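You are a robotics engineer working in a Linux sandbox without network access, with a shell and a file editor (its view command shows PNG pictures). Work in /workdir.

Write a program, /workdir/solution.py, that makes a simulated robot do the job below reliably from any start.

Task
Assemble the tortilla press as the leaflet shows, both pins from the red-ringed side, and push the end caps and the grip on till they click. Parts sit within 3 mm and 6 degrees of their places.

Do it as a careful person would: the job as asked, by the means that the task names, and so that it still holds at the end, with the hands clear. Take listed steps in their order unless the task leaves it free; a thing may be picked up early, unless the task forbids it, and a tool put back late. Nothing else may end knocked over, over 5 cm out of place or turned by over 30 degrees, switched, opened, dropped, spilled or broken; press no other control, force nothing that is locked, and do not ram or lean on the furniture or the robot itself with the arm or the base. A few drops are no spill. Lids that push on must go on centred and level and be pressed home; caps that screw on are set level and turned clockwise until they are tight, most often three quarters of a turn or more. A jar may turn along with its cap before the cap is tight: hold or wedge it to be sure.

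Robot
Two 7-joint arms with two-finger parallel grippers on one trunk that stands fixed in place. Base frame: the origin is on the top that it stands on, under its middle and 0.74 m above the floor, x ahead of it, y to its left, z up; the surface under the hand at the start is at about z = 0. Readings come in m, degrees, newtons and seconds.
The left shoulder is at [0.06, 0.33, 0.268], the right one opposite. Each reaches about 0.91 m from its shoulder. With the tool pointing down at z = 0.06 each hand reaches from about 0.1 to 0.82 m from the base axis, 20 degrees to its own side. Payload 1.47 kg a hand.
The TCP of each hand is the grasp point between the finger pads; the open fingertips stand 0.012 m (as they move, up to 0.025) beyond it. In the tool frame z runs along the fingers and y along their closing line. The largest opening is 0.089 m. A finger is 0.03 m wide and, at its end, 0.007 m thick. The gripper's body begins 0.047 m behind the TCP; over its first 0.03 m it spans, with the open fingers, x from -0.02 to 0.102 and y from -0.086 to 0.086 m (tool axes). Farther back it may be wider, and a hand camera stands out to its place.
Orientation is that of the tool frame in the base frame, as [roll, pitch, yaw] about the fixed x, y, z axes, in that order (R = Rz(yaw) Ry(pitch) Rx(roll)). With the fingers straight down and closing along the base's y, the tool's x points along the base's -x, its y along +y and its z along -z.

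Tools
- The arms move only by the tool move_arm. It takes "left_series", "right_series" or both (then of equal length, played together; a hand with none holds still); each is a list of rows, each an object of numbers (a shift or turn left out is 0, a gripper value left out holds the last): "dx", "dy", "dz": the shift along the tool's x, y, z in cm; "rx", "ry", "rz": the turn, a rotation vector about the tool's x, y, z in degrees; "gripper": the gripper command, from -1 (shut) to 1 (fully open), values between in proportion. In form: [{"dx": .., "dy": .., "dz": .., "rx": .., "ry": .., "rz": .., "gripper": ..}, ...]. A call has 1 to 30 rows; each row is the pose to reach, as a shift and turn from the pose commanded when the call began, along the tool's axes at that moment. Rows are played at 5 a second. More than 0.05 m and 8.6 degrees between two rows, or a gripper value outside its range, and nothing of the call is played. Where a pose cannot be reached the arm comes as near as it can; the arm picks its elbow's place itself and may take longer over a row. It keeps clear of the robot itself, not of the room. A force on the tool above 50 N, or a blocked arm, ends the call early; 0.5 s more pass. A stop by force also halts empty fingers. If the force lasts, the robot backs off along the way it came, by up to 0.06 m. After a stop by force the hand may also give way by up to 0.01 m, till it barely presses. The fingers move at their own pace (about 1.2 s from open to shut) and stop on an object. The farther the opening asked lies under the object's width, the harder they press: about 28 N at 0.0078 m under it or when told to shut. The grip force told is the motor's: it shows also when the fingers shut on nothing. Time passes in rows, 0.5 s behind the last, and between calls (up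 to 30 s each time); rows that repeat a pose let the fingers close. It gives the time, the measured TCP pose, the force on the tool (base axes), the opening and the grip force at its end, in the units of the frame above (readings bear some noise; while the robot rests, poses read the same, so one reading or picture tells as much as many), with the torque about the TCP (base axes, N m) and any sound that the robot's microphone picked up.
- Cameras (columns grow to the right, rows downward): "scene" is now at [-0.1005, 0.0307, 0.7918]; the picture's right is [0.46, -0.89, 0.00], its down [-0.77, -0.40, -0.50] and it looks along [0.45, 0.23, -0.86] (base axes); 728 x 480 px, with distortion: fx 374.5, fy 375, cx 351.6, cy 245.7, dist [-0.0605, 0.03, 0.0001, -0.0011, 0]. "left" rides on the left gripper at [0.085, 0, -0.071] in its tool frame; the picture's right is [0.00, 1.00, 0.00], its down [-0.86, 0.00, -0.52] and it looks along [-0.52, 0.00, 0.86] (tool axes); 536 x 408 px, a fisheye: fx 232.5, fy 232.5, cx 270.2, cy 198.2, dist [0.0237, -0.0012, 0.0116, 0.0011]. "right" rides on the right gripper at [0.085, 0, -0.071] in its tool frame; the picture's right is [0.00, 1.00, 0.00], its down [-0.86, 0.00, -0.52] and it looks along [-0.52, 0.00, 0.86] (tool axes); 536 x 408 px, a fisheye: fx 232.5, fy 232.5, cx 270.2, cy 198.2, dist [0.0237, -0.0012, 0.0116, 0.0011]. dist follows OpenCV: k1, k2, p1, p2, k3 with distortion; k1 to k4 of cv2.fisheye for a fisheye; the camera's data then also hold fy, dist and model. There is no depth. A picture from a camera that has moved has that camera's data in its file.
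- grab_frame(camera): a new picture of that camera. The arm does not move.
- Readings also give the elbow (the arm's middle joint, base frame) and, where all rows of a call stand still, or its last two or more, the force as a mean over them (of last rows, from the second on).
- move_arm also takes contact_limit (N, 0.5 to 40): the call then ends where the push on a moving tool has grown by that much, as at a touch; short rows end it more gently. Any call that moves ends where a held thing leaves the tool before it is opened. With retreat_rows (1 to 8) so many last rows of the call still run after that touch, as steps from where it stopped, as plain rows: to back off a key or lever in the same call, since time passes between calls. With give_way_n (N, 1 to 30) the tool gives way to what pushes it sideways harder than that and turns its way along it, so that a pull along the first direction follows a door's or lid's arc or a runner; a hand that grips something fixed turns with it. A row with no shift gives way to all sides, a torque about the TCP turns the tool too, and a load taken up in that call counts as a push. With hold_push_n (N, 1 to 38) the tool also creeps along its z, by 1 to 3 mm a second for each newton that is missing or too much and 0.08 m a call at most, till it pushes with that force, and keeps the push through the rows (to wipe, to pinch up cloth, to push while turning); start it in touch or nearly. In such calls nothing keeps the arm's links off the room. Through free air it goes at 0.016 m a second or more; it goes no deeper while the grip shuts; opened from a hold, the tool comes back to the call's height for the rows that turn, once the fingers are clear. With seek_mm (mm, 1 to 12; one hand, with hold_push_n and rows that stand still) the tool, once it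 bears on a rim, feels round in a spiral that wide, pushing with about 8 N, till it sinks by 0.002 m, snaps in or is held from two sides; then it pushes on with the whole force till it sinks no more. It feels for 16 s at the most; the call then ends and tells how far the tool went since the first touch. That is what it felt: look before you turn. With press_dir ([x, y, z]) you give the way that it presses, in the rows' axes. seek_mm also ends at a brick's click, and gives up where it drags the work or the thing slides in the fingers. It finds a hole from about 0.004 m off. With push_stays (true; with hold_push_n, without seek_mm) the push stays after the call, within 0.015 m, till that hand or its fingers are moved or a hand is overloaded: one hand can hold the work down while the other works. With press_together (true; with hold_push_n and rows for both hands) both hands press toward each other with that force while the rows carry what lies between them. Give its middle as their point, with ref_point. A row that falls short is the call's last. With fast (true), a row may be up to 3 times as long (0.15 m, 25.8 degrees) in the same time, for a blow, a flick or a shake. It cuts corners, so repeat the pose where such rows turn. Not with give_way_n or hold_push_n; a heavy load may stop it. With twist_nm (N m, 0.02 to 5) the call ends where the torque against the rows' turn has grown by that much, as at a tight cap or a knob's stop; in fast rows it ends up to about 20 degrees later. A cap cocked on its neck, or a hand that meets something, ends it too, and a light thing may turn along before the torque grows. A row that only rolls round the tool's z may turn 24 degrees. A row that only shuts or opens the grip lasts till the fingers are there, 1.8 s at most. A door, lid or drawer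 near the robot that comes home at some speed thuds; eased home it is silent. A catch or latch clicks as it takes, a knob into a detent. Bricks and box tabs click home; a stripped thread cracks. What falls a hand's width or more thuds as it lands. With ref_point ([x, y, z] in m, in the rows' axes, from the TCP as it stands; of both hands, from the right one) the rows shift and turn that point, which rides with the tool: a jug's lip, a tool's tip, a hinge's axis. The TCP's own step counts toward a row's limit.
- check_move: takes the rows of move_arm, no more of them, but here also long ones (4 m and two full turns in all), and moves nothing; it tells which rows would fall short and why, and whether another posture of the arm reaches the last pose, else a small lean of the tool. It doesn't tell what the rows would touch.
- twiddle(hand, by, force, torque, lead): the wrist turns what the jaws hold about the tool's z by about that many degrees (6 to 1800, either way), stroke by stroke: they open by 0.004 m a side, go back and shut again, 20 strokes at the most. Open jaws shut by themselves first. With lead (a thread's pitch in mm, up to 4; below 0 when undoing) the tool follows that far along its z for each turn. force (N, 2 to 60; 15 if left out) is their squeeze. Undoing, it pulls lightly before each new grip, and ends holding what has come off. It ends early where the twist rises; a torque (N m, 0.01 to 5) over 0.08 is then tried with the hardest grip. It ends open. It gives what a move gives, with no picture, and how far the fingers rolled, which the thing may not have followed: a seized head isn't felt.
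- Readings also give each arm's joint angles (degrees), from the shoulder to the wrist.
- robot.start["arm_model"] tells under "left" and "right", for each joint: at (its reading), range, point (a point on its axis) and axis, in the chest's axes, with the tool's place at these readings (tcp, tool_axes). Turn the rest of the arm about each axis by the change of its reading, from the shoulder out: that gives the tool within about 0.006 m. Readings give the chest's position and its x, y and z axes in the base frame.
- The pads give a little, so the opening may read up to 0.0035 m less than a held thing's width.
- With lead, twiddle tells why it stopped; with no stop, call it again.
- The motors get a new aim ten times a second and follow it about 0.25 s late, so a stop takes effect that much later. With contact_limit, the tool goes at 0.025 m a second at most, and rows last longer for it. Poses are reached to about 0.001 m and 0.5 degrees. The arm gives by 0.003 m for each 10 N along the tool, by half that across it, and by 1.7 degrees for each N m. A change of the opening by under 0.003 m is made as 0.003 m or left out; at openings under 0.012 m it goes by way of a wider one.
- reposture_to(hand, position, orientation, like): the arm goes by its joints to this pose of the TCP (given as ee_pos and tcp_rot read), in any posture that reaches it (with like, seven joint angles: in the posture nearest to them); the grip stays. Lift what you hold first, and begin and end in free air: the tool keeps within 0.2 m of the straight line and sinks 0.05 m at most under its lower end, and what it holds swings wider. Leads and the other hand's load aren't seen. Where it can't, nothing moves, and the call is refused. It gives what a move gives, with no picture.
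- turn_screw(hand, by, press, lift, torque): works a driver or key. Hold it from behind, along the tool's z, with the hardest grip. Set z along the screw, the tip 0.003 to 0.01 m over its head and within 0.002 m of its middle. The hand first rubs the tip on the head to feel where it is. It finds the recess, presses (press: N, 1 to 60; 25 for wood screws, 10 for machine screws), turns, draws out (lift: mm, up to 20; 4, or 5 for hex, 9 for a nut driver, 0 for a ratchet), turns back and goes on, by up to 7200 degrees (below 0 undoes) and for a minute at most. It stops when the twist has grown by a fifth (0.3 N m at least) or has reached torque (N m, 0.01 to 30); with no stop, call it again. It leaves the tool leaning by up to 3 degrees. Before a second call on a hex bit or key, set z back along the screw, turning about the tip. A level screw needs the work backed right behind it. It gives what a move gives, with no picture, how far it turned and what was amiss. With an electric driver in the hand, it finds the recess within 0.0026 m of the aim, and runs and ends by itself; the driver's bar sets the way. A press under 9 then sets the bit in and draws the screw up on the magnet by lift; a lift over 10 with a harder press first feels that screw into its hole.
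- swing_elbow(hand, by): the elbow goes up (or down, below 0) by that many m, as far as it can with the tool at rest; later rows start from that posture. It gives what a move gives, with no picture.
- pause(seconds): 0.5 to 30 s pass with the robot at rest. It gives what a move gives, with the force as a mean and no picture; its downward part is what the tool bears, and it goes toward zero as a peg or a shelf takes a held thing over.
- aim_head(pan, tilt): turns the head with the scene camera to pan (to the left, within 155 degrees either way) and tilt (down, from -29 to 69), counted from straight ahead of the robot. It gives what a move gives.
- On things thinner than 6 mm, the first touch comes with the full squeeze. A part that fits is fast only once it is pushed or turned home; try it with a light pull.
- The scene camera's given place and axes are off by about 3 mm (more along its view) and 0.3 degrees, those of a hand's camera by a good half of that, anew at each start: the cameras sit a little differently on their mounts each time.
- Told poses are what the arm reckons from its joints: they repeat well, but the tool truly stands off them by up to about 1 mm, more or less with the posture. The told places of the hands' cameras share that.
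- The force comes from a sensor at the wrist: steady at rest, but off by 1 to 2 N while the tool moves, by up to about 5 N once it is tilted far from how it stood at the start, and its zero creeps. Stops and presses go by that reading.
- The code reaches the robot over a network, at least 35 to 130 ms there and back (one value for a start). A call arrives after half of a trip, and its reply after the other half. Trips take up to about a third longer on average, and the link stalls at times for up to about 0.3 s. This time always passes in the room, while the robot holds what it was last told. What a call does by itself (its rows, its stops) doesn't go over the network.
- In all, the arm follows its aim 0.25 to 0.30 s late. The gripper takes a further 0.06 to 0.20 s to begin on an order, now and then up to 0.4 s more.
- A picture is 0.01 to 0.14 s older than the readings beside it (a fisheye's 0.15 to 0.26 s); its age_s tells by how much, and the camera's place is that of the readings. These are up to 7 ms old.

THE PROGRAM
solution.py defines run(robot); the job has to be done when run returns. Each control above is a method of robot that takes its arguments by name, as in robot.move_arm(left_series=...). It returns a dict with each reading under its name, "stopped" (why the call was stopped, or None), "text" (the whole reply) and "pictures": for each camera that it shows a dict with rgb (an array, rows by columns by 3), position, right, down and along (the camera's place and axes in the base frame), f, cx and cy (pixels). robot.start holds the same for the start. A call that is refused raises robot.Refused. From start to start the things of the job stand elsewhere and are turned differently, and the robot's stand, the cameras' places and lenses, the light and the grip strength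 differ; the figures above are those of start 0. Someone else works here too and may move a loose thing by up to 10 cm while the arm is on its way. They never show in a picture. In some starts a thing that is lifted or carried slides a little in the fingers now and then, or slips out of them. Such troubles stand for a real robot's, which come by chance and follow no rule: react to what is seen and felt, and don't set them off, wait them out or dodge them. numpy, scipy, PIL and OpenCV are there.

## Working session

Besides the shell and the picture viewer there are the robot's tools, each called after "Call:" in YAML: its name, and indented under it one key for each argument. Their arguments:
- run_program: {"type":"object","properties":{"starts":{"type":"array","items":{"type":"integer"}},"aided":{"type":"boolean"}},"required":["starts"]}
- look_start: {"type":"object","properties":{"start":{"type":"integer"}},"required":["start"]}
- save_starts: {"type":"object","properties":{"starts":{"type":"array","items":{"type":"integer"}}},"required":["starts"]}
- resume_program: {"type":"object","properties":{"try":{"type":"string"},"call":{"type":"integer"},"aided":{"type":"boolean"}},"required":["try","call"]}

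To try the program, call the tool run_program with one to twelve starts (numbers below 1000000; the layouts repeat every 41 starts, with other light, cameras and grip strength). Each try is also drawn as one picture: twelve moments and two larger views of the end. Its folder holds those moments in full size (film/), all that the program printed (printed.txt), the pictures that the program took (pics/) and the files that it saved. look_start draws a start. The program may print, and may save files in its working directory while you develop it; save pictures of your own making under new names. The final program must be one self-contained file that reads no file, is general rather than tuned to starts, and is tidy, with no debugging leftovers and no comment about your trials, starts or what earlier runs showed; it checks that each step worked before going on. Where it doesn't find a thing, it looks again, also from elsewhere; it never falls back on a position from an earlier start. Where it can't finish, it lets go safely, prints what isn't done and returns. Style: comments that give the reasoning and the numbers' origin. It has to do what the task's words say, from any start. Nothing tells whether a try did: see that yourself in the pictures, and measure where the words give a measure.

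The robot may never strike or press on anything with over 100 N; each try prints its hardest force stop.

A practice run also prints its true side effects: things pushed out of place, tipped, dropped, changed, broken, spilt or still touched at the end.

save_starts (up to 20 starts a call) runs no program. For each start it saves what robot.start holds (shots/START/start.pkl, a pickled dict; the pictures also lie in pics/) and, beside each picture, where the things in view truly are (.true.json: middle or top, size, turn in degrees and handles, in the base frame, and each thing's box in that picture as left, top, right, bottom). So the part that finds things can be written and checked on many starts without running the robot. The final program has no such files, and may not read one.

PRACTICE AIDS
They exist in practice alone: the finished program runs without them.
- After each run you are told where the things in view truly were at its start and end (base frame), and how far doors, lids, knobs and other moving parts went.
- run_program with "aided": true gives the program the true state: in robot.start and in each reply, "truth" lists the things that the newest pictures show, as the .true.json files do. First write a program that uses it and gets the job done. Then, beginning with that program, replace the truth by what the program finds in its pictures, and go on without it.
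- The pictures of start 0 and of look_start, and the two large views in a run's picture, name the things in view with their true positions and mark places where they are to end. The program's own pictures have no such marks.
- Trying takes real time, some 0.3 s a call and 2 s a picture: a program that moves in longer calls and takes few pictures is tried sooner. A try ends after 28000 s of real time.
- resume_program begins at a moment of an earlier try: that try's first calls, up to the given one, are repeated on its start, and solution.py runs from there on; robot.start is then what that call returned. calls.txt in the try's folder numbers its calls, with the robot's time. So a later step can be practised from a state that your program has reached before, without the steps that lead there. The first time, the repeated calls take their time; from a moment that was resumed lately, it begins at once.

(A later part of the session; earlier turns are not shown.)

```bash
cd /workdir; cat src/a_geom.py src/b_solids.py src/c_parts.py
```

```text
"""Assembles the tortilla press in the leaflet's order: liner, plate, its pin and cap, lever, its pin and cap, grip.

The things are found by their colours against the wooden table, and measured by fitting models of their edges
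to the pictures. Each part is measured before it is gripped, in the fingers together with the press before it
goes in, and once more when it is let go. Caps and the grip count as on when they have clicked.
A step that goes wrong raises a Mishap and is tried again from what is then seen.
"""

import contextlib
import copy
import functools
import itertools

import cv2
import numpy as np
from scipy import ndimage, optimize
from scipy.spatial.transform import Rotation

MM = 0.001
UP = np.array([0.0, 0.0, 1.0])


# ----------------------------------------------------------------------------
# Poses (4 x 4 matrices; metres and degrees)
# ----------------------------------------------------------------------------

def pose(p=(0, 0, 0), rot=None):
    T = np.eye(4)
    T[:3, 3] = p
    if rot is not None:
        T[:3, :3] = rot
    return T


def shift(x=0.0, y=0.0, z=0.0):
    return pose((x, y, z))


def turn(axis, degrees):
    c, s = np.cos(np.radians(degrees)), np.sin(np.radians(degrees))
    i, j = {"x": (1, 2), "y": (2, 0), "z": (0, 1)}[axis]
    T = np.eye(4)
    T[i, i] = T[j, j] = c
    T[i, j], T[j, i] = -s, s
    return T


def flat(x, y, yaw, z=0.0):
    return shift(x, y, z) @ turn("z", yaw)


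def inv(T):
    return pose(-T[:3, :3].T @ T[:3, 3], T[:3, :3].T)


def apply(T, points):
    return np.asarray(points, float) @ T[:3, :3].T + T[:3, 3]


def rotvec(R):
    return Rotation.from_matrix(R[:3, :3]).as_rotvec()


def from_rotvec(v):
    return Rotation.from_rotvec(v).as_matrix()


def unit(v):
    v = np.asarray(v, float)
    return v / np.maximum(np.linalg.norm(v, axis=-1, keepdims=True), 1e-12)


def dot(a, b):
    return np.sum(a * b, -1, keepdims=True)


def across(v, axis):
    """The part of v at right angles to a unit axis."""
    return v - dot(v, axis) * axis


def wrap(degrees):
    return (degrees + 180.0) % 360.0 - 180.0


def heading(v):
    return float(np.degrees(np.arctan2(v[1], v[0])))


def yaw_of(T):
    return heading(T[:3, 0])


def level(T):
    """The level frame at T whose y is nearest to T's."""
    return flat(*T[:2, 3], heading(T[:3, 1]) - 90, T[2, 3])


def gap(A, B):
    """Distance (m) and angle (degrees) between two poses."""
    cos = (np.trace(A[:3, :3].T @ B[:3, :3]) - 1) / 2
    return float(np.linalg.norm(A[:3, 3] - B[:3, 3])), float(np.degrees(np.arccos(np.clip(cos, -1, 1))))


def blend(A, B, share):
    return pose(A[:3, 3] + share * (B[:3, 3] - A[:3, 3]),
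                A[:3, :3] @ from_rotvec(share * rotvec(A[:3, :3].T @ B[:3, :3])))


def steps(A, B, length, angle=7.0):
    """Poses on the straight way from A to B, no farther apart than the length and the angle."""
    count = int(max(np.ceil(np.divide(gap(A, B), (length, angle))).max(), 1))
    return [blend(A, B, (k + 1) / count) for k in range(count)]


def moved(T, by):
    """T shifted along the axes it is given in."""
    return pose(T[:3, 3] + np.asarray(by, float), T[:3, :3])


# ----------------------------------------------------------------------------
# Shapes: each thing is a set of convex solids, with sample points on their edges
# ----------------------------------------------------------------------------

class Solid:
    """A convex solid spanned by rings of corners (mm), all of equal count."""

    def __init__(self, rings, tone, creases=True):
        rings = np.asarray(rings, float) * MM
        count, sides = rings.shape[:2]
        self.tone, self.corners = tone, rings.reshape(-1, 3)
        self.middle = self.corners.mean(0)
        self.radius = np.linalg.norm(self.corners - self.middle, axis=1).max()
        ahead = np.roll(rings, -1, axis=1)

        def outward(normal, point):
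            return unit(normal) * np.sign(np.sum(normal * (point - self.middle), -1, keepdims=True))

        wall = outward(np.cross(ahead[:-1] - rings[:-1], rings[1:] - rings[:-1]), rings[:-1])
        ends = [outward(np.cross(r[1] - r[0], r[2] - r[1]), r[0]) for r in (rings[0], rings[-1])]
        self.normals = np.vstack([wall.reshape(-1, 3), ends])
        self.offsets = np.sum(self.normals * np.vstack([rings[:-1].reshape(-1, 3), rings[0, 0], rings[-1, 0]]), 1)
        faces = np.concatenate([np.tile(ends[0], (1, sides, 1)), wall, np.tile(ends[1], (1, sides, 1))])
        edges = [(rings[k, i], ahead[k, i], faces[k, i], faces[k + 1, i]) for k in range(count) for i in range(sides)]
        edges += [(rings[k, i], rings[k + 1, i], wall[k, i - 1], wall[k, i])
                  for k in range(count - 1) for i in range(sides)]
        # Faces that meet at under 60 degrees show no edge of their own, only an outline.
        self.edges = [(a, b, m, n, creases and m @ n < 0.5) for a, b, m, n in edges]


def box(xs, ys, zs, tone, creases=True):
    return Solid([[(xs[0], ys[0], z), (xs[1], ys[0], z), (xs[1], ys[1], z), (xs[0], ys[1], z)] for z in zs],
                 tone, creases)


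def ring(axis, centre, place, radius, sides):
    angle = (np.arange(sides) + 0.5) * 2 * np.pi / sides
    k = "xyz".index(axis)
    points = np.tile(np.asarray(centre, float), (sides, 1))
    points[:, k] += place
    points[:, (k + 1) % 3] += radius * np.cos(angle)
    points[:, (k + 2) % 3] += radius * np.sin(angle)
    return points


def lathe(axis, centre, profile, tone, sides=24, creases=True):
    """A solid of revolution; profile lists (place along the axis, radius)."""
    return Solid([ring(axis, centre, s, r, sides) for s, r in profile], tone, creases)


def mark(points, normal, closed=False):
    """Edges along points (mm) on a face with that normal: a recess, a hole's mouth."""
    points, normal = np.asarray(points, float) * MM, unit(normal)
    return [(a, b, normal, normal, True) for a, b in zip(points if closed else points[:-1], np.roll(points, -1, 0))]


class Shape:
    def __init__(self, solids, marks=(), spacing=1.5):
        self.solids = solids
        rows = []
        for k, edges in enumerate([solid.edges for solid in solids] + [marks]):
            for a, b, m, n, crease in edges:
                length = np.linalg.norm(b - a)
                count = max(1, int(round(length / (spacing * MM))))
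                rows += [(*(a + (b - a) * (i + 0.5) / count), *((b - a) / length), *m, *n, crease, k, length / count)
                         for i in range(count)]
        rows = np.array(rows)
        # Edges that lie on or inside another solid of the same thing can't be seen.
        seen = np.ones(len(rows), bool)
        for k, solid in enumerate(solids):
            outside = (rows[:, :3] @ solid.normals.T - solid.offsets).max(1) > 0.1 * MM
            seen &= outside | (rows[:, 13] == k) | (rows[:, 13] == len(solids))
        rows = rows[seen]
        self.points, self.tangents, self.left, self.right = (rows[:, i:i + 3] for i in (0, 3, 6, 9))
        self.crease, self.owner, self.length = rows[:, 12] > 0, rows[:, 13].astype(int), rows[:, 14]
        # On bright round steel the highlight has a stronger border than the outline, which misleads.
        self.trust = np.array([0.3 if solid.tone == "bright" else 1 for solid in solids] + [1])[self.owner]
        self.corners = np.vstack([s.corners for s in solids] or [self.points])
        self.low, self.high = self.corners.min(0), self.corners.max(0)
        # A thinner set of points, the lowest in each cell of 12 mm, stands for the shape when it is moved.
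        rising = self.points[np.argsort(self.points[:, 2])]
        self.hull = rising[np.unique(np.round(rising / (12 * MM)), axis=0, return_index=True)[1]]

    def distance(self, points, within):
        """How far the points are from the shape at least; close to the truth if less than `within`."""
        result = np.linalg.norm(points - np.clip(points, self.low, self.high), axis=-1)
        near = result < within
        if near.any():
            faces = np.min([(points[near] @ s.normals.T - s.offsets).max(1) for s in self.solids], 0)
            result[near] = np.where(faces < 0, faces, np.maximum(faces, result[near]))
        return result

    def hides(self, eye, points, skin=0.2 * MM):
        """Which points the shape hides from the eye (all in the shape's frame)."""
        hidden = np.zeros(len(points), bool)
        rays = points - eye
        for solid in self.solids:
            share = np.clip(rays @ (solid.middle - eye) / np.sum(rays * rays, 1), 0, 1)
            near = np.flatnonzero(np.linalg.norm(eye + share[:, None] * rays - solid.middle, axis=1) < solid.radius)
            if len(near):
                slope = rays[near] @ solid.normals.T
                room = solid.offsets - skin - solid.normals @ eye
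                cross = room / np.where(np.abs(slope) < 1e-12, 1e-12, slope)
                enter = np.where(slope < 0, cross, 0).max(1)
                leave = np.where(slope >= 0, cross, 1).min(1)
                hidden[near[enter < np.minimum(leave, 1)]] = True
        return hidden

    def edges_from(self, eye):
        """The edge samples that show from the eye, and which of them are outline."""
        to_eye = eye - self.points
        left, right = np.sum(self.left * to_eye, 1) > 0, np.sum(self.right * to_eye, 1) > 0
        index = np.flatnonzero((left != right) | (self.crease & left))
        index = index[~self.hides(eye, self.points[index])]
        return index, (left != right)[index]


# ----------------------------------------------------------------------------
# The parts (mm, measured by fitting these shapes to close pictures)
# The press's frame: origin on the table under the dish's middle, x to the red rings,
# y to the tall ears. Pins, caps and the grip have their x along their axis.
# ----------------------------------------------------------------------------

HINGE = (0, -115, 38)       # middle of the plate's hinge
PIVOT = (0, 115, 61)        # middle of the lever's hinge


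def mouths(centre, faces, radius):
    return [e for x, side in faces for e in mark(ring("x", centre, x, radius, 16), (side, 0, 0), True)]


def base_shape():
    solids = [lathe("z", (0, 0, 0), [(15.5, 88), (25.5, 88)], "metal", 72),
              box((-22, 22), (-124.8, 124.8), (11.5, 22), "metal")]
    arc = np.radians(np.linspace(12, 348, 60))
    marks = mark(np.c_[80.2 * np.cos(arc), 80.2 * np.sin(arc), np.full(60, 25.5)], (0, 0, 1))
    for centre, inner in ((HINGE, 13), (PIVOT, 7)):
        _, y, z = centre
        solids += [lathe("x", centre, [(-22, 9.7), (-21, 10.7), (-inner - 1, 10.7), (-inner, 9.7)], "metal"),
                   lathe("x", centre, [(inner, 9.7), (inner + 1, 10.7), (19, 10.7)], "metal"),
                   lathe("x", centre, [(19, 10.6), (21.7, 10.6), (22.7, 9.6)], "red")]
        solids += [box((s * inner, s * 22), (y - 9.7, y + 9.7), (22, z - 4.6), "metal") for s in (1, -1)]
        marks += mouths(centre, ((22.7, 1), (-22, -1), (inner, -1), (-inner, 1)), 6)
    return Shape(solids, marks, 2.0)


BASE = base_shape()
LINER = Shape([lathe("z", (0, 0, 0), [(0, 79.6), (3, 79.6)], "white", 72),
               box((70, 93), (-13, 13), (0, 3), "white"),
               box((92.3, 112.1), (-12.8, 12.8), (0, 20.5), "white")], (), 2.0)
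PLATE = Shape([lathe("z", (0, 0, 0), [(0, 83.8), (4, 83.8)], "metal", 72),
               box((-7, 7), (-44.4, 59.3), (4, 25), "metal"),
               box((-11.3, 11.3), (-109, -70.2), (2.5, 14.6), "metal"),
               lathe("x", (0, -114.6, 11.5), [(-11.3, 8.6), (-10.3, 9.6), (10.3, 9.6), (11.3, 8.6)], "metal")],
              (), 2.0)
# The bar's end at the eye is the one crisp edge across the lever, so it counts three times.
LEVER = Shape([box((-5.7, 5.7), (-173.8, -5.3), (-7.5, 7.5), "metal"),
               lathe("x", (0, 0, 0), [(-5.7, 7.4), (-4.9, 8.2), (4.9, 8.2), (5.7, 7.4)], "bright"),
               lathe("y", (0, 0, 0), [(-234, 3.5), (-229.5, 5.5), (-173.8, 5.5)], "metal")],
              mouths((0, 0, 0), ((5.7, 1), (-5.7, -1)), 5) + 2 * mark([(-5, -5.3, 7.5), (5, -5.3, 7.5)], UP), 2.0)
# Seen from above, only the place of the shaft's foot on the head tells a pin's slope, so it too counts three times.
PIN = Shape([lathe("x", (0, 0, 0), [(0, 10), (15.5, 10), (17, 8.5)], "red"),
             lathe("x", (0, 0, 0), [(-60, 1.2), (-54, 4), (0, 4)], "bright")],
            3 * mouths((0, 0, 0), ((0, -1),), 3.8), 1.5)
CAP = Shape([lathe("x", (0, 0, 0), [(-18, 8.2), (-16, 10.2), (0, 10.2)], "black", 24, False)], (), 1.0)
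# A cap that has fallen may stand on either end. It keeps the frame that it would have if it lay there.
UPENDED_CAP = Shape([lathe("z", (-9, 0, -9.7), [(0, 9.2), (2, 10.2), (16, 10.2), (18, 9.2)], "black", 24, False)],
                    (), 1.0)
GRIP = Shape([lathe("x", (0, 0, 0), [(-74.8, 7.3), (-68.5, 11.2), (0, 11.2)], "black", 24, False)], (), 1.5)


def leaflet_shape(margin):
    """The leaflet leans back on a stand; its origin is under its middle, with y pointing away from its face."""
    return Shape([Solid([[(x, -94 - margin, 0), (x, 96.5 + margin, 0), (x, 58 + margin, 265 + margin),
                          (x, 54 - margin, 265 + margin)] for x in (-210 - margin, 210 + margin)], "white")], (), 6.0)


LEAFLET = leaflet_shape(0)
```

```bash
cd /workdir; cat src/f_body.py src/g_room.py
```

```text
# ----------------------------------------------------------------------------
# The robot's own body (lengths from its arm_model; girths from its pictures, rounded up)
# ----------------------------------------------------------------------------

SHOULDER = {"left": np.array([0.06, 0.33, 0.268]), "right": np.array([0.06, -0.33, 0.268])}
OTHER = {"left": "right", "right": "left"}
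OPEN = 0.0889               # the widest opening
UPPER_ARM, FOREARM, ELBOW_RADIUS = 0.2977, 0.3512, 0.09
FOREARM_KINK = np.radians(12.75)    # between the forearm's tube and the line from elbow to wrist
COLUMN = Shape([lathe("z", (0, 0, 0), [(0, 66), (20, 66)], "white", 12),
                lathe("z", (0, 0, 0), [(20, 50), (190, 50)], "white", 12),
                lathe("z", (0, 0, 0), [(190, 60), (230, 72), (330, 72)], "white", 12)], (), 50)
# The head's pole leans back from a round foot and passes through a flat bracket.
POLE = Shape([lathe("z", (0, 0, 0), [(0, 54), (50, 50), (60, 36), (90, 30)], "black", 12),
              box((-110, 67), (-26, 26), (90, 107), "black"),
              Solid([ring("z", (x, 0, 0), z, 30, 12) for x, z in ((-10, 90), (-150, 700))], "black")], (), 50)

# A hand's camera in its tool frame, and the outline of the wide open fingers as it sees them (mm).
CAMERA = pose((0.085, 0, -0.0703), turn("y", -31.164)[:3, :3] @ turn("z", 90)[:3, :3])
FINGER_EDGES = Shape([], [edge for s in (1, -1) for ends in (
    [(-15, 44.75, -20), (-15, 44.8, 9)], [(-12, 44.7, 11.5), (11, 44.7, 11.5)], [(15, 47, 11.23), (15, 50.2, 11.23)],
    [(15, 52.2, 3), (15, 52.2, 10)], [(15, 53.3, -19), (15, 52.6, -3)])
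    for edge in mark(np.multiply(ends, (1, s, 1)) - CAMERA[:3, 3] / MM, (1, 0, -1))], 1.0)


def fingertip(opening):
    """How far the fingertips stand beyond the TCP: they swing on links of 55 mm."""
    return np.sqrt(0.055 ** 2 - (opening / 2 - 0.009) ** 2) - 0.030


def upright(p, yaw, lean=0.0):
    """A tool pose with the fingers down and the camera towards yaw; leaning lowers the camera."""
    return pose(p) @ turn("z", yaw) @ turn("y", lean) @ turn("x", 180)


def hand_balls(opening):
    """Balls (x, y, z, radius) that fill the hand, in the tool frame. The fingers' come first."""
    h, t = opening / 2 / MM, fingertip(opening) / MM
    half = [(x, h + 4, t - back, 4.5) for x in (-11, 0, 11) for back in (4, 13, 24)]
    half += [(x, h + 9, t - 23, 8) for x in (-6, 6)]
    half += [(x, h + 11, t - 44, 15) for x in (-7, 7)]
    half += [(0, 0.75 * h + 22, 0.75 * t - 55, 22), (0, h / 2 + 35, t / 2 - 66, 27)]
    half += [(0, 15, -84, 42), (0, 12, -115, 45)]
    balls = [(x, s * y, z, r) for x, y, z, r in half for s in (1, -1)]
    balls += [(82, 0, -72, 28), (62, 0, -105, 28), (45, 0, -135, 28), (0, 0, -155, 50), (0, 0, -200, 50),
              (0, 0, -247, 52)]
    return np.array(balls) * MM


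def hand_outline(opening):
    """Convex pieces (points in the tool frame) of what a hand's camera sees of its own hand."""
    h, t = opening / 2 / MM, fingertip(opening) / MM
    pad = [(x, h + y, t - back) for x in (-15, 15) for y in (0, 8) for back in (0, 36)]
    back = [(x, h + y, t - back) for x in (-12, 12) for y in (4, 15) for back in (17, 40)]
    knuckle = [(x, h + y, t - back) for x in (-16, 16) for y, back in ((4, 36), (8, 31), (20, 33), (4, 50))]
    link = knuckle + [(x, y, -62) for x in (-16, 16) for y in (h / 2 + 4, 44 + h / 2)]
    pieces = [np.array(piece) * (1, s, 1) for piece in (pad, back, link) for s in (1, -1)]
    pieces += [np.array([(x, y, z) for x, z in ((20, -47), (60, -90)) for y in (k, k + 20)])
               for k in range(-60, 60, 20)]
    return [piece * MM for piece in pieces]


FINGER_BALLS, HAND_BALLS = 26, len(hand_balls(OPEN))
ARM_BALLS = HAND_BALLS + 10


class Posture:
    """An arm at one or more tool poses. Unless its place is given, the elbow stands as high as it can."""

    def __init__(self, side, poses, opening=OPEN, elbow=None):
        self.poses = np.reshape(poses, (-1, 4, 4))
        self.shoulder, self.opening = SHOULDER[side], opening
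        x, z, tcp = self.poses[:, :3, 0], self.poses[:, :3, 2], self.poses[:, :3, 3]
        # The wrist's middle lies 247 mm behind the TCP and 76 mm aside, towards the elbow.
        top = tcp - 0.247 * z
        out = unit(across((top - self.shoulder) * (1, 1, 0), z))
        for _ in range(3):
            self.wrist = top - 0.076 * out
            line = unit(self.wrist - self.shoulder)
            span = dot(self.wrist - self.shoulder, line)
            cos = np.clip((UPPER_ARM ** 2 + span ** 2 - FOREARM ** 2) / (2 * UPPER_ARM * span), -1, 1)
            self.elbow = self.shoulder + UPPER_ARM * (cos * line + np.sqrt(1 - cos ** 2) * unit(across(UP, line)))
            if elbow is not None:
                self.elbow = np.tile(elbow, (len(z), 1))
            self.tube = unit(self.wrist - self.elbow)
            outer = unit(across(self.elbow - self.shoulder, self.tube))
            self.tube = np.cos(FOREARM_KINK) * self.tube - np.sin(FOREARM_KINK) * outer
            bent = across(self.tube, z)
            out = unit(bent) * np.where(dot(bent, out) < 0, -1, 1)
        self.span = span[:, 0]
        self.bend = np.degrees(np.arctan2(dot(self.tube, out), dot(self.tube, z)))[:, 0]
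        self.roll = np.degrees(np.arctan2(dot(np.cross(x, out), z), dot(x, out)))[:, 0]

    def slack(self):
        """How far (m) each pose is inside the reach. The arm stretches to 0.649 m and folds to 0.132 m
        from shoulder to wrist, and a wrist that is nearly straight would spin round."""
        return np.minimum(np.minimum(0.640 - self.span, self.span - 0.150), (self.bend - 10) * 0.004)

    def balls(self):
        """Middles (poses x balls x 3) and radii, from the fingers to the upper arm."""
        hand = hand_balls(self.opening)
        middles = hand[:, :3] @ self.poses[:, :3, :3].transpose(0, 2, 1) + self.poses[:, None, :3, 3]
        links = [self.wrist - back * self.tube for back in (0, 0.07, 0.14, 0.21, 0.28)]
        links += [self.shoulder + share * (self.elbow - self.shoulder) for share in (1, 0.75, 0.5, 0.25, 0)]
        radii = [0.06, 0.06, 0.055, 0.055, 0.065, ELBOW_RADIUS, 0.07, 0.07, 0.085, 0.10]
        return np.concatenate([middles, np.stack(links, 1)], 1), np.r_[hand[:, 3], radii]


def apart(balls, others):
    """The narrowest gap between two sets of balls, for each pose of the one and each of the other.
    Of an arm, the small balls at the fingertips are left out."""
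    kept = slice(FINGER_BALLS - 4 - ARM_BALLS, None)
    (middles, radii), (other_middles, other_radii) = ((m[:, kept], r[kept]) for m, r in (balls, others))
    away = np.linalg.norm(middles[:, None, :, None] - other_middles[None, :, None, :], axis=-1)
    return (away - radii[:, None] - other_radii).min((2, 3))


# ----------------------------------------------------------------------------
# The things, how they are gripped, and the room that they leave for the arms
# ----------------------------------------------------------------------------

class Mishap(Exception):
    """A step went wrong in a way that another attempt may put right."""


def grasps(point, yaws, leans, depth, width):
    """Tool poses in a part's frame (mm), with the camera towards each of the yaws.

    The 30 mm wide pads reach `depth` below the point and, at the height of the part's flank,
    15 mm ahead of it, however they lean. That keeps them off the table and off the ears."""
    result = []
    for yaw, lean in itertools.product(yaws, leans):
        leaning, angle, rise = upright((0, 0, 0), 0, lean), np.radians(abs(lean)), depth + 4.5
        corner = apply(leaning, (np.copysign(15, lean), 0, fingertip(width * MM) / MM))
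        ahead = rise * np.tan(angle) if lean >= 0 else min(rise / np.tan(angle), 30 * np.cos(angle))
        tcp = np.array([15 - ahead, 0, -depth]) - corner
        result.append(pose(np.array(point) * MM) @ turn("z", yaw) @ pose(tcp * MM) @ leaning)
    return result


class Kind:
    """A sort of part. `stances` are the ways it lies, first that on the bare table; `level` is the height
    of its outline and `width` what the jaws read on it. With the `fitting` grasps the camera sees the end
    that has to go in; the `other` ones only serve to lay it somewhere handier, and the `spare` ones
    to take it off the press."""

    def __init__(self, name, shape, colour=NOT_WOOD, stances=(np.eye(4),), level=0, width=0,
                 fitting=(), other=(), spare=()):
        self.name, self.shape, self.colour, self.stances = name, shape, colour, stances
        self.level, self.width = level * MM, width * MM
        self.fitting, self.other, self.spare = list(fitting), list(other), list(spare)
        self.grasps = self.fitting + self.other
        self.opening = self.width + 14 * MM
        # The middle of what shows in its colour, about which it is turned in a search.
        shown = np.vstack([s.corners for s in shape.solids if colour != RED or s.tone == "red"])
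        self.middle = (shown.min(0) + shown.max(0)) / 2 * (1, 1, 0)
        self.size = np.ptp(shown, axis=0)[:2].min()

    def lying(self, x, y, yaw, stance=0):
        T = self.stances[stance]
        return flat(x, y, yaw) @ moved(T, -apply(T, self.middle) * (1, 1, 0))

    def turned(self, T, degrees):
        """T turned round on the spot."""
        spot = pose(apply(T, self.middle))
        return spot @ turn("z", degrees) @ inv(spot) @ T


FORWARD, LEANS = (0, 12, 24, 35), (0, 12, -12, 24, -24, 35, -35)
BASES = Kind("base", BASE, level=24)
LINERS = Kind("liner", LINER, NOT_WOOD, [shift()], 3, 26, grasps((102, 0, 13), [180], LEANS, 8, 26),
              grasps((102, 0, 13), [0], LEANS, 8, 26))
# The plate weighs 5 N, so it is gripped over its centre of mass, 8 mm towards the lug.
PLATES = Kind("plate", PLATE, NOT_WOOD, [shift()], 4, 15.9, grasps((0, -8, 15), [-90, 90], LEANS, 8, 16))
LEVERS = Kind("lever", LEVER, NOT_WOOD, [shift(z=0.008)], 10, 12,
              grasps((0, -80, 0), [90], (0, 12, -12, 24, 35), 5, 12),
              [G for y in (-80, -130) for G in grasps((0, y, 0), [90, -90], FORWARD, 5, 12)],
              [G for y in (-105, -55, -155, -30) for G in grasps((0, y, 0), [90, -90], (0, 12), 5, 12)])
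# A pin lies level on its rest; on the table its tip sinks.
PINS = Kind("pin", PIN, RED, [shift(z=0.01) @ turn("y", -6.6), shift(z=0.0195)], 16, 19.3,
            grasps((17.5, 0, 0), [180], LEANS, 13, 20) + grasps((17.5, 0, 0), [180], FORWARD, 7.5, 20),
            grasps((9, 0, 0), [0], FORWARD, 7.5, 20))
# A cap lies with its mouth a little lowered.
CAPS = Kind("cap", CAP, BLACK, [shift(z=0.0097) @ turn("y", 3)], 10, 20.2,
            grasps((-17.5, 0, 0), [0], FORWARD, 6.5, 21), grasps((-9, 0, 0), [0, 90, 180, -90], FORWARD, 7, 21))
GRIPS = Kind("grip", GRIP, BLACK, [shift(z=0.011)], 11, 22, grasps((-50, 0, 0), [0], (0, 12, -12, 24), 8, 21),
             grasps((-37, 0, 0), [0, 180], FORWARD, 8, 21))
LARGE = (LINERS, PLATES, LEVERS)
# The leaflet is only seen from afar, to some 5 mm, so the arms take it for larger.
LEAFLETS = Kind("leaflet", leaflet_shape(8))
# The wooden rest under the pins, from the middle between their heads.
RESTS = Kind("pin rest", Shape([box((-53, -3), (-50, 50), (0, 22), "wood")], (), 10))


class Thing:
    """Something on the table, or riding on a carrier: a hand, or the base."""

    def __init__(self, kind, T=None):
        self.kind, self.name, self.shape = kind, kind.name, kind.shape
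        self.carrier, self.offset = None, T
        # Whether it was seen from close by; whether it is on its way to its seat; where it was taken from.
        self.inspected, self.bound, self.home = False, False, None

    @property
    def pose(self):
        return self.offset if self.carrier is None else self.carrier.pose @ self.offset

    @property
    def middle(self):
        return apply(self.pose, self.kind.middle)

    def put(self, T, carrier=None):
        self.carrier, self.offset = carrier, T if carrier is None else inv(carrier.pose) @ T


def ramp(value, enough):
    """0 where there is enough, rising to 1 where there is nothing."""
    return np.clip(1 - value / enough, 0, None) ** 2


class Room:
    BESIDE = 0.22       # what stands beside the table (a stove) may be this high

    def __init__(self):
        self.table, self.missed = None, {side: [] for side in SHOULDER}
        self.leaflet, self.rest, self.base = Thing(LEAFLETS), Thing(RESTS), Thing(BASES)
        self.parts = [Thing(kind) for kind in (LINERS, PLATES, LEVERS, GRIPS, PINS, PINS, CAPS, CAPS)]

    @property
    def things(self):
        return [t for t in [self.leaflet, self.rest, self.base] + self.parts if t.offset is not None]

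    @property
    def press(self):
        return [self.base] + [part for part in self.parts if part.carrier is self.base]

    @property
    def riders(self):
        return [(part.shape, part.offset) for part in self.press[1:]]

    @property
    def standing(self):
        return [t for t in self.things if t.carrier in (None, self.base)]

    @contextlib.contextmanager
    def supposing(self):
        """Things that are moved in thought within this go back afterwards."""
        states = [(thing, thing.carrier, thing.offset) for thing in self.things]
        try:
            yield
        finally:
            for thing, carrier, offset in states:
                thing.carrier, thing.offset = carrier, offset

    @contextlib.contextmanager
    def without(self, thing):
        """Within this, a thing whose place is in doubt hides nothing."""
        state, thing.carrier, thing.offset = (thing.carrier, thing.offset), None, None
        try:
            yield
        finally:
            thing.carrier, thing.offset = state

    def distance(self, points, but=()):
        """How far points on the table are from its edge, the robot's feet and the things on it."""
        fixed = [(COLUMN, shift(*shoulder[:2])) for shoulder in SHOULDER.values()] + [(POLE, np.eye(4))]
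        fixed += [(t.shape, t.pose) for t in self.standing if t not in but]
        return np.min([self.table.inside(points)] + [s.distance(apply(inv(T), points), 0.06) for s, T in fixed], 0)

    def settled(self, part, T):
        """How a large part that is let down flat at T comes to rest: with its middle as low as the table
        and the press allow. The lever is too narrow to tell how it rolls."""
        pivot, heights = T @ pose(part.kind.middle), np.arange(75) * MM
        points = apply(T, part.shape.hull)
        probes = points[:, None] * (1, 1, 0) + heights[:, None] * UP
        filled = np.any([t.shape.distance(apply(inv(t.pose), probes), MM) <= 0 for t in self.press if t is not part], 0)
        # Each point rises by the middle's rise and by the two slopes times its arms.
        arms = np.c_[np.ones(len(points)), apply(inv(pivot), points)[:, :2]]
        roll = 0 if part.kind is LEVERS else 0.5
        rise, along_x, along_y = optimize.linprog((1, 0, 0), -arms, points[:, 2] - (filled * heights).max(1),
                                                  bounds=((0, None), (-roll, roll), (-0.5, 0.5))).x
        return pivot @ pose(rise * UP, from_rotvec((along_y, -along_x, 0))) @ pose(-part.kind.middle)

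    def clearance(self, posture, touching=(), load=None, aloft=None):
        """Per pose, the narrowest gap round the arm and its load. Fingers may come close to the table
        and to the `touching` things. `aloft` is what the other hand holds."""
        middles, radii = posture.balls()
        if load is not None:
            hull = apply(load.offset, load.shape.hull) @ posture.poses[:, :3, :3].transpose(0, 2, 1)
            middles = np.concatenate([hull + posture.poses[:, None, :3, 3], middles], 1)
            radii = np.r_[np.zeros(hull.shape[1]), radii]
        tips = len(radii) - ARM_BALLS + FINGER_BALLS
        hand = len(radii) - ARM_BALLS + HAND_BALLS
        gaps = middles[..., 2] - radii
        gaps[:, :tips][gaps[:, :tips] > 1.5 * MM] = np.inf
        beside = np.maximum(self.table.inside(middles[:, :hand]), middles[:, :hand, 2] - self.BESIDE)
        gaps[:, :hand] = np.minimum(gaps[:, :hand], beside - radii[:hand])
        gaps = np.minimum(gaps, self.table.from_wall(middles) - radii)
        # The robot keeps an arm 130 mm from the middle of the other's shoulder.
        for shoulder in SHOULDER.values():
            if shoulder is not posture.shoulder:
                gaps = np.minimum(gaps, np.linalg.norm(middles - shoulder, axis=-1) - radii - 0.127)
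        solids = [(COLUMN, shift(*s[:2]), slice(hand if s is posture.shoulder else None)) for s in SHOULDER.values()]
        solids += [(POLE, np.eye(4), slice(None))]
        solids += [(t.shape, t.pose, slice(tips if t in touching else 0, None)) for t in self.standing + [aloft] if t]
        for shape, T, balls in solids:
            away = shape.distance(apply(inv(T), middles[:, balls]), radii[balls] + 0.03) - radii[balls]
            gaps[:, balls] = np.minimum(gaps[:, balls], away)
        return np.minimum(gaps.min(1), self.elbow_room(posture))

    def elbow_room(self, posture):
        """No sensor stops the elbow, and it strays from its planned place. So it keeps 40 mm more off the wall."""
        return self.table.from_wall(posture.elbow) - ELBOW_RADIUS - 0.04

    def strain(self, side, poses, opening, touching=()):
        """Per pose, how awkward it is: 0 if easy, about 1 at some limit, infinite beyond it."""
        shape, poses = np.shape(poses)[:-2], np.reshape(poses, (-1, 4, 4))
        posture = Posture(side, poses, opening)
        slack, cost = posture.slack(), np.full(len(poses), np.inf)
        able = slack > 0
        if able.any():
            free = self.clearance(Posture(side, poses[able], opening), touching) - 3 * MM
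            cost[able] = np.where(free > 0, ramp(free, 0.014), np.inf)
        # Where the arm has failed to get once, it is sent again only for want of another way.
        for T in self.missed[side]:
            cost += 4 * ((np.linalg.norm(poses[:, :3, 3] - T[:3, 3], axis=1) < 0.03)
                         & (np.sum(poses[:, :3, :3] * T[:3, :3], (1, 2)) > 1 + 2 * np.cos(np.radians(10))))
        # The last joint ends at 175 degrees; beyond it the elbow has to swing out.
        return (cost + ramp(slack, 0.03) + ramp(180 - np.abs(posture.roll), 25)).reshape(shape)
```

```bash
cd /workdir; cat src/i_plan.py
```

```text
# ----------------------------------------------------------------------------
# Planning: which hand and grasp for each step, and where the press has to stand for them
# ----------------------------------------------------------------------------

HOVER = 0.05 * UP       # above a grasp: the fingertips are then clear of all loose parts
NOWHERE = shift(z=-1)   # where a thing is supposed to be when it shouldn't count as an obstacle


class Seat:
    """Where a part belongs in the press's frame, and where it stands off before it goes in (mm)."""

    def __init__(self, kind, place, stand_off, yaw=0):
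        self.kind, self.pose = kind, pose(np.array(place) * MM) @ turn("z", yaw)
        self.stand_off = np.array(stand_off) * MM
        # It arrives with its underside at 85 mm, clear of the tall ears' 72 mm.
        self.arrival = self.stand_off + UP * (0.085 - self.pose[2, 3] - self.stand_off[2] - kind.shape.low[2])

    def at(self, T):
        """The same seat, aimed for a little otherwise."""
        seat = copy.copy(self)
        seat.pose = T
        return seat

    def outward(self, press):
        return press[:3, :3] @ self.stand_off

    def holds(self, part):
        """Whether the part is in the seat, with a margin for the measuring to the 3 mm and 6 degrees allowed."""
        off = apply(part.offset, self.kind.middle) - apply(self.pose, self.kind.middle)
        return np.hypot(*off[:2]) < 2.3 * MM and gap(part.offset, self.pose)[1] < 4

    def way(self, press):
        return np.array([press @ moved(self.pose, by) for by in (self.arrival, self.stand_off, 0 * UP, HOVER)])


LINER_SEAT = Seat(LINERS, (0, 0, 24), (0, 0, 10))
PLATE_SEAT = Seat(PLATES, (0, 0, 28), (0, 0, 26))
LEVER_SEAT = Seat(LEVERS, (0, 115, 62), (0, 0, 24))
GRIP_SEAT = Seat(GRIPS, (0, -59, 62), (0, -68, 0), 90)
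PIN_SEATS = [Seat(PINS, np.add(hinge, (22.7, 0, 0.3)), (68, 0, 0)) for hinge in (HINGE, PIVOT)]
CAP_SEATS = [Seat(CAPS, np.add(hinge, (-23, 0, 0.3)), (-22, 0, 0)) for hinge in (HINGE, PIVOT)]
SEATS = [LINER_SEAT, PLATE_SEAT, LEVER_SEAT, GRIP_SEAT] + PIN_SEATS + CAP_SEATS

# Tool poses in the press's frame: the wide open jaws over a pin's head and its cap; the jaws on
# a tall ear, to hold the press; the jaws on the far tongue, to draw it along.
SQUEEZES = [grasps(hinge, [90, -90], (0, 12, -12, 24, -24), 9, 83) for hinge in (HINGE, PIVOT)]
HOLDS = [G for x in (26, -26) for G in grasps(np.add(PIVOT, (x, 0, 0)), [0, 180], (0, 12, -12, 24), 8, 21)]
TOWS = grasps((0, 112, 19), [90, -90], [0], 7, 44)
HOLD_OPENING, TOW_OPENING, SHUT = 0.035, 0.062, 0.004
# Tool poses in a large part's frame, with the shut fingertips on the liner's disc, the plate's rib or the lever's bar.
TOUCHES = {kind: np.array([G for point in points for G in grasps(point, range(0, 360, 45), [0], 0, 4)])
           for kind, points in ((LINERS, [(0, 0, 3), (45, 0, 3), (-45, 0, 3), (0, 45, 3), (0, -45, 3)]),
                                (PLATES, [(0, y, 26) for y in (-8, -40, 25)]),
                                (LEVERS, [(0, y, 7) for y in (-100, -60, -140)]))}


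def leaning(poses):
    """A cost for the fingers' lean: upright grasps have the most pad on the part."""
    return 4 * (1 + np.asarray(poses)[..., 2, 2])


class Planner:
    def __init__(self, room):
        self.room = room

    def picking(self, side, part, grasps, places):
        """The cost of gripping the part, per place where it might lie and per grasp."""
        poses = np.reshape(places, (-1, 1, 4, 4)) @ np.array(grasps)
        strain = self.room.strain(side, [poses, pose(HOVER) @ poses], part.kind.opening,
                                  [part, self.room.rest] + (self.room.press if part.carrier else [])).max(0)
        if part.carrier is self.room.base and part.kind is LEVERS:
            # Fallen onto the press, the lever may lie so close to the rib or an ear that no finger fits between.
            strain += self.room.strain(side, pose(0.006 * UP) @ poses, part.kind.opening, [part])
        return strain + leaning(grasps)

    def seating(self, side, seat):
        """The cost of bringing a part to its seat, per fitting grasp."""
        poses = seat.way(self.room.base.pose)[:, None] @ np.array(seat.kind.fitting)
        cost = self.room.strain(side, poses, seat.kind.opening, self.room.press).max(0)
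        if seat is GRIP_SEAT and np.isfinite(cost).any():
            cost += self.holding(side, poses[2]).min(1)
        return cost

    def working(self, side, tools, opening):
        """The cost of each of the tool poses at the press."""
        poses = self.room.base.pose @ np.array(tools)
        return self.room.strain(side, [poses, pose(HOVER) @ poses], opening, self.room.press).max(0) + leaning(tools)

    def holding(self, side, poses):
        """The cost of each hold for the other hand, per pose of this one."""
        other = OTHER[side]
        free = apart(Posture(side, poses, GRIPS.opening).balls(),
                     Posture(other, self.room.base.pose @ np.array(HOLDS), HOLD_OPENING).balls()) - 0.03
        return self.working(other, HOLDS, HOLD_OPENING) + np.where(free > 0, ramp(free, 0.04), np.inf)

    def direct(self, part, seat):
        """The ways to take the part straight to its seat, as (cost, side, grasp), the best first."""
        ways = []
        for side in SHOULDER:
            costs = self.picking(side, part, part.kind.fitting, part.pose)[0] + self.seating(side, seat)
            ways += [(cost, side, G) for cost, G in zip(costs, part.kind.fitting) if np.isfinite(cost)]
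        return sorted(ways, key=lambda way: way[0])

    def spots(self, part):
        """Free places on the table for the part, the nearest first."""
        table = self.room.table
        places = np.array([table.frame @ part.kind.lying(x, y, yaw)
                           for x in np.arange(-table.half[0], table.half[0], 0.05)
                           for y in np.arange(-table.half[1], table.half[1], 0.05) for yaw in range(0, 360, 45)])
        places = places[np.argsort(np.linalg.norm(places[:, :2, 3] - part.pose[:2, 3], axis=1))]
        for batch in np.array_split(places, 20):
            hulls = part.shape.hull @ batch[:, :3, :3].transpose(0, 2, 1) + batch[:, None, :3, 3]
            free = batch[self.room.distance(hulls, [part]).min(1) > 0.035]
            if len(free):
                yield free

    def resting_place(self, side, part):
        """Where to put the load down: where it came from, or else nearby."""
        G = [inv(part.offset)]
        if part.home is not None and self.picking(side, part, G, pose(0.004 * UP) @ part.home).min() < 4:
            return part.home
        for places in self.spots(part):
            costs = self.picking(side, part, G, pose(0.006 * UP) @ places)[:, 0]
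            if costs.min() < leaning(part.offset) + 0.5:
                return places[costs.argmin()]
        raise Mishap(f"there is no room to lay the {part.name} down")

    def lay_aside(self, part, seat, holds):
        """Where to lay the part with one of the holds (cost, side, grasp), so that it can go
        straight to its seat from there. Gives (cost, side, grasp, place), or None."""
        seating, best = {side: self.seating(side, seat) for side in SHOULDER}, (np.inf,)
        for rank, places in enumerate(self.spots(part)):
            if best[0] < 0.1 * rank + min(hold[0] for hold in holds) + min(map(min, seating.values())) + 0.2:
                break
            onward = np.min([(self.picking(side, part, part.kind.fitting, places) + seating[side]).min(1)
                             for side in SHOULDER], 0)
            places, onward = places[np.isfinite(onward)], onward[np.isfinite(onward)]
            for cost, side, G in holds if len(places) else ():
                costs = cost + 0.1 * rank + onward + self.picking(side, part, [G], places)[:, 0]
                if costs.min() < best[0]:
                    best = costs.min(), side, G, places[costs.argmin()]
        return best if np.isfinite(best[0]) else None

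    def tipping(self, cap, seat):
        """How to lay down a cap that stands on end, with the hand turned by 65 degrees about the jaws' line:
        beyond 48 it falls on its side. Gives the side, the grasp, the grasp so turned, and the place."""
        balls, ways = hand_balls(CAPS.opening), []
        for cost, side, G in self.holds(cap):
            axle = pose(CAPS.middle, G[:3, :3])
            tipped = axle @ turn("y", 65) @ inv(axle) @ G
            # The slanting cap reaches 3.5 mm lower than a lying one, and the fingers' corners may be lower still.
            lowest = (apply(CAPS.stances[0] @ tipped, balls[:, :3])[:, 2] - balls[:, 3]).min()
            tipped = shift(z=max(3.5 * MM, 3 * MM - lowest)) @ tipped
            ways.append((cost + leaning(tipped), (cost, side, tipped), G))
        for _, hold, G in sorted(ways, key=lambda way: way[0]):
            aside = self.lay_aside(cap, seat, [hold])
            if aside:
                return aside[1], G, *aside[2:]
        raise Mishap("no hand can tip the cap over")

    def dragging(self, part):
        """How to draw a large part that no hand gets round to where one does, with nothing in its way.
        Gives the side, the touch and the shift, or None."""
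        best, chosen, touches = np.inf, None, TOUCHES[part.kind]
        for length, direction in itertools.product((0.04, 0.08, 0.12), ring("z", (0, 0, 0), 0, 1, 12)):
            places = np.array([moved(part.pose, by * direction) for by in np.linspace(0, length, 7)])
            free = self.room.distance(np.array([apply(T, part.shape.hull) for T in places]), [part]).min(1)
            if free.min() < min(free[0] - MM, 0.01):
                continue
            # It may lag behind the fingers, so there has to be a hold well before the way's end too.
            cost = 10 * length + min(self.picking(side, part, part.kind.grasps, places[4:]).min(1).max()
                                     for side in SHOULDER)
            poses = places[::3, None] @ touches
            for side in SHOULDER if cost < best else ():
                costs = cost + self.room.strain(side, [poses, pose(HOVER) @ poses], SHUT, [part]).max((0, 1))
                if costs.min() < best:
                    best, chosen = costs.min(), (side, touches[costs.argmin()], length * direction)
        return chosen

    def handover(self, side, part):
        """A free spot over which the other hand can take the lever by its other flanks, both hands leaning
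        by 45 degrees. Gives the two tool poses and the lever's pose as the other hand has it."""
        G, other, opening = inv(part.offset), OTHER[side], part.kind.opening
        # The fingers are 30 mm wide; they keep 25 or 35 mm apart on the bar.
        y = apply(G, 0.02 * UP)[1] / MM
        takes = [H for by in (55, 65) for H in grasps((0, y - by if y > -100 else y + by, 0), [90, -90], [0], 5, 12)]
        best = (np.inf,)
        for places in self.spots(part):
            for roll, H, height in itertools.product((45, -45), takes, (0.1, 0.16)):
                held, taken = (pose(height * UP) @ places @ turn("y", angle) for angle in (-roll, roll))
                costs = self.room.strain(side, held @ G, opening) + self.room.strain(
                    other, [taken @ H, taken @ H @ shift(z=-0.05)], opening).max(0)
                for k in np.argsort(costs)[:3]:
                    giving, taking = held[k] @ G, taken[k] @ H
                    if costs[k] < best[0] and apart(Posture(side, giving, opening).balls(),
                                                    Posture(other, taking, opening).balls()) > 0.01:
                        best = costs[k], giving, taking, taken[k]
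            if best[0] < 0.5:
                break
        if not np.isfinite(best[0]):
            raise Mishap("the hands can't meet to turn the lever")
        return best[1:]

    def holds(self, part):
        """All the ways to lift the part, as (cost, side, grasp), the best first."""
        kind = part.kind
        grasps = kind.other if part.shape is UPENDED_CAP else kind.grasps + (kind.spare if part.carrier else [])
        ways = [(cost, side, G) for side in SHOULDER
                for cost, G in zip(self.picking(side, part, grasps, part.pose)[0], grasps)]
        return sorted((way for way in ways if np.isfinite(way[0])), key=lambda way: way[0])

    def remaining(self, place, pickings, limit):
        """The cost of the steps to come with the press at that place, or 4 mm off it: it shifts a little as it
        is worked on. Infinite if that is over the limit."""
        room, worst = self.room, 0
        for x, y in ((4, 0), (-4, 0), (0, 4), (0, -4)):
            with room.supposing():
                room.base.put(place @ shift(x * MM, y * MM))
                total = 0
                for k in (4, 6, 2, 5, 7, 3):
                    part, seat = room.parts[k], SEATS[k]
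                    if part.carrier is None:
                        total += min((self.seating(side, seat) + pickings[part, side]).min() for side in SHOULDER)
                        part.put(room.base.pose @ seat.pose, room.base)
                    if part.kind is CAPS:
                        total += min(self.working(side, SQUEEZES[k - 6], OPEN).min() for side in SHOULDER)
                    if total > limit:
                        return np.inf
            worst = max(worst, total)
        return worst

    def lifting(self, place):
        """The cost of lifting the loose parts with the press at that place, where it may be in the fingers' way."""
        with self.room.supposing():
            self.room.base.put(place)
            return sum(min([way[0] for way in self.holds(part)] + [10])
                       for part in self.room.parts if part.carrier is None)

    def work_place(self):
        """If the arms can't do the rest well where the press stands: the side, the tool pose
        on the press and the press's poses on the way to a better place. Else None."""
        start = self.room.base.pose
        # A part that can't go straight to its seat has to be laid down between. A pin could roll away then.
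        pickings = {(part, side): np.minimum(self.picking(side, part, part.kind.fitting, part.pose)[0],
                                             4 if part.kind is PINS else 0.5)
                    for part in self.room.parts[2:] for side in SHOULDER}
        unhindered = self.lifting(NOWHERE)
        best, way = self.remaining(start, pickings, np.inf) + self.lifting(start) - unhindered, None
        moves = [(2 + 6 * np.hypot(x, y) + abs(yaw) / 60, moved(start @ turn("z", yaw), (x, y, 0)))
                 for x in np.arange(-0.2, 0.21, 0.04) for y in np.arange(-0.28, 0.29, 0.04)
                 for yaw in range(-90, 91, 15)]
        for cost, goal in sorted(moves, key=lambda move: move[0]):
            if cost >= best:
                break
            if not self.stands_free([goal]):
                continue
            cost += self.remaining(goal, pickings, best - cost)
            if cost < best:
                cost += self.lifting(goal) - unhindered
            if cost < best:
                strain, *tow = self.tow(goal)
                if cost + strain < best:
                    best, way = cost + strain, tow
        return way

    def stands_free(self, places):
        hull = np.vstack([apply(inv(self.room.base.pose) @ t.pose, t.shape.hull[::2]) for t in self.room.press])
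        return self.room.distance(np.array([apply(T, hull) for T in places]), self.room.press).min() > 0.012

    def tow(self, goal):
        """Drawn by its far tongue, the press turns about a point 40 mm to the other side of its middle,
        like a cart. So it is turned, moved along its y and turned again; the jaws then bear no twist."""
        base, start, axle = self.room.base, self.room.base.pose, shift(0, -0.04, 0)
        a, b = start @ axle, goal @ axle
        course = wrap(2 * (heading(b[:2, 3] - a[:2, 3]) - heading(a[:2, 1]))) / 2 if gap(a, b)[0] > 0.01 else 0
        stations = [a, a @ turn("z", course), pose(b[:3, 3], (a @ turn("z", course))[:3, :3]), b]
        places = [start] + [T @ inv(axle) for A, B in zip(stations, stations[1:]) for T in steps(A, B, 0.01, 4)]
        best = np.inf, None, None, places
        if self.stands_free(places[3::2]):
            for side, G in itertools.product(SHOULDER, TOWS):
                poses = np.array(places) @ G
                with self.room.supposing():
                    base.put(NOWHERE)
                    cost = self.room.strain(side, [poses, pose(HOVER) @ poses], TOW_OPENING).max()
                if cost < best[0] and np.ptp(Posture(side, poses).roll) < 180:
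                    best = cost, side, G, places
        return best
```

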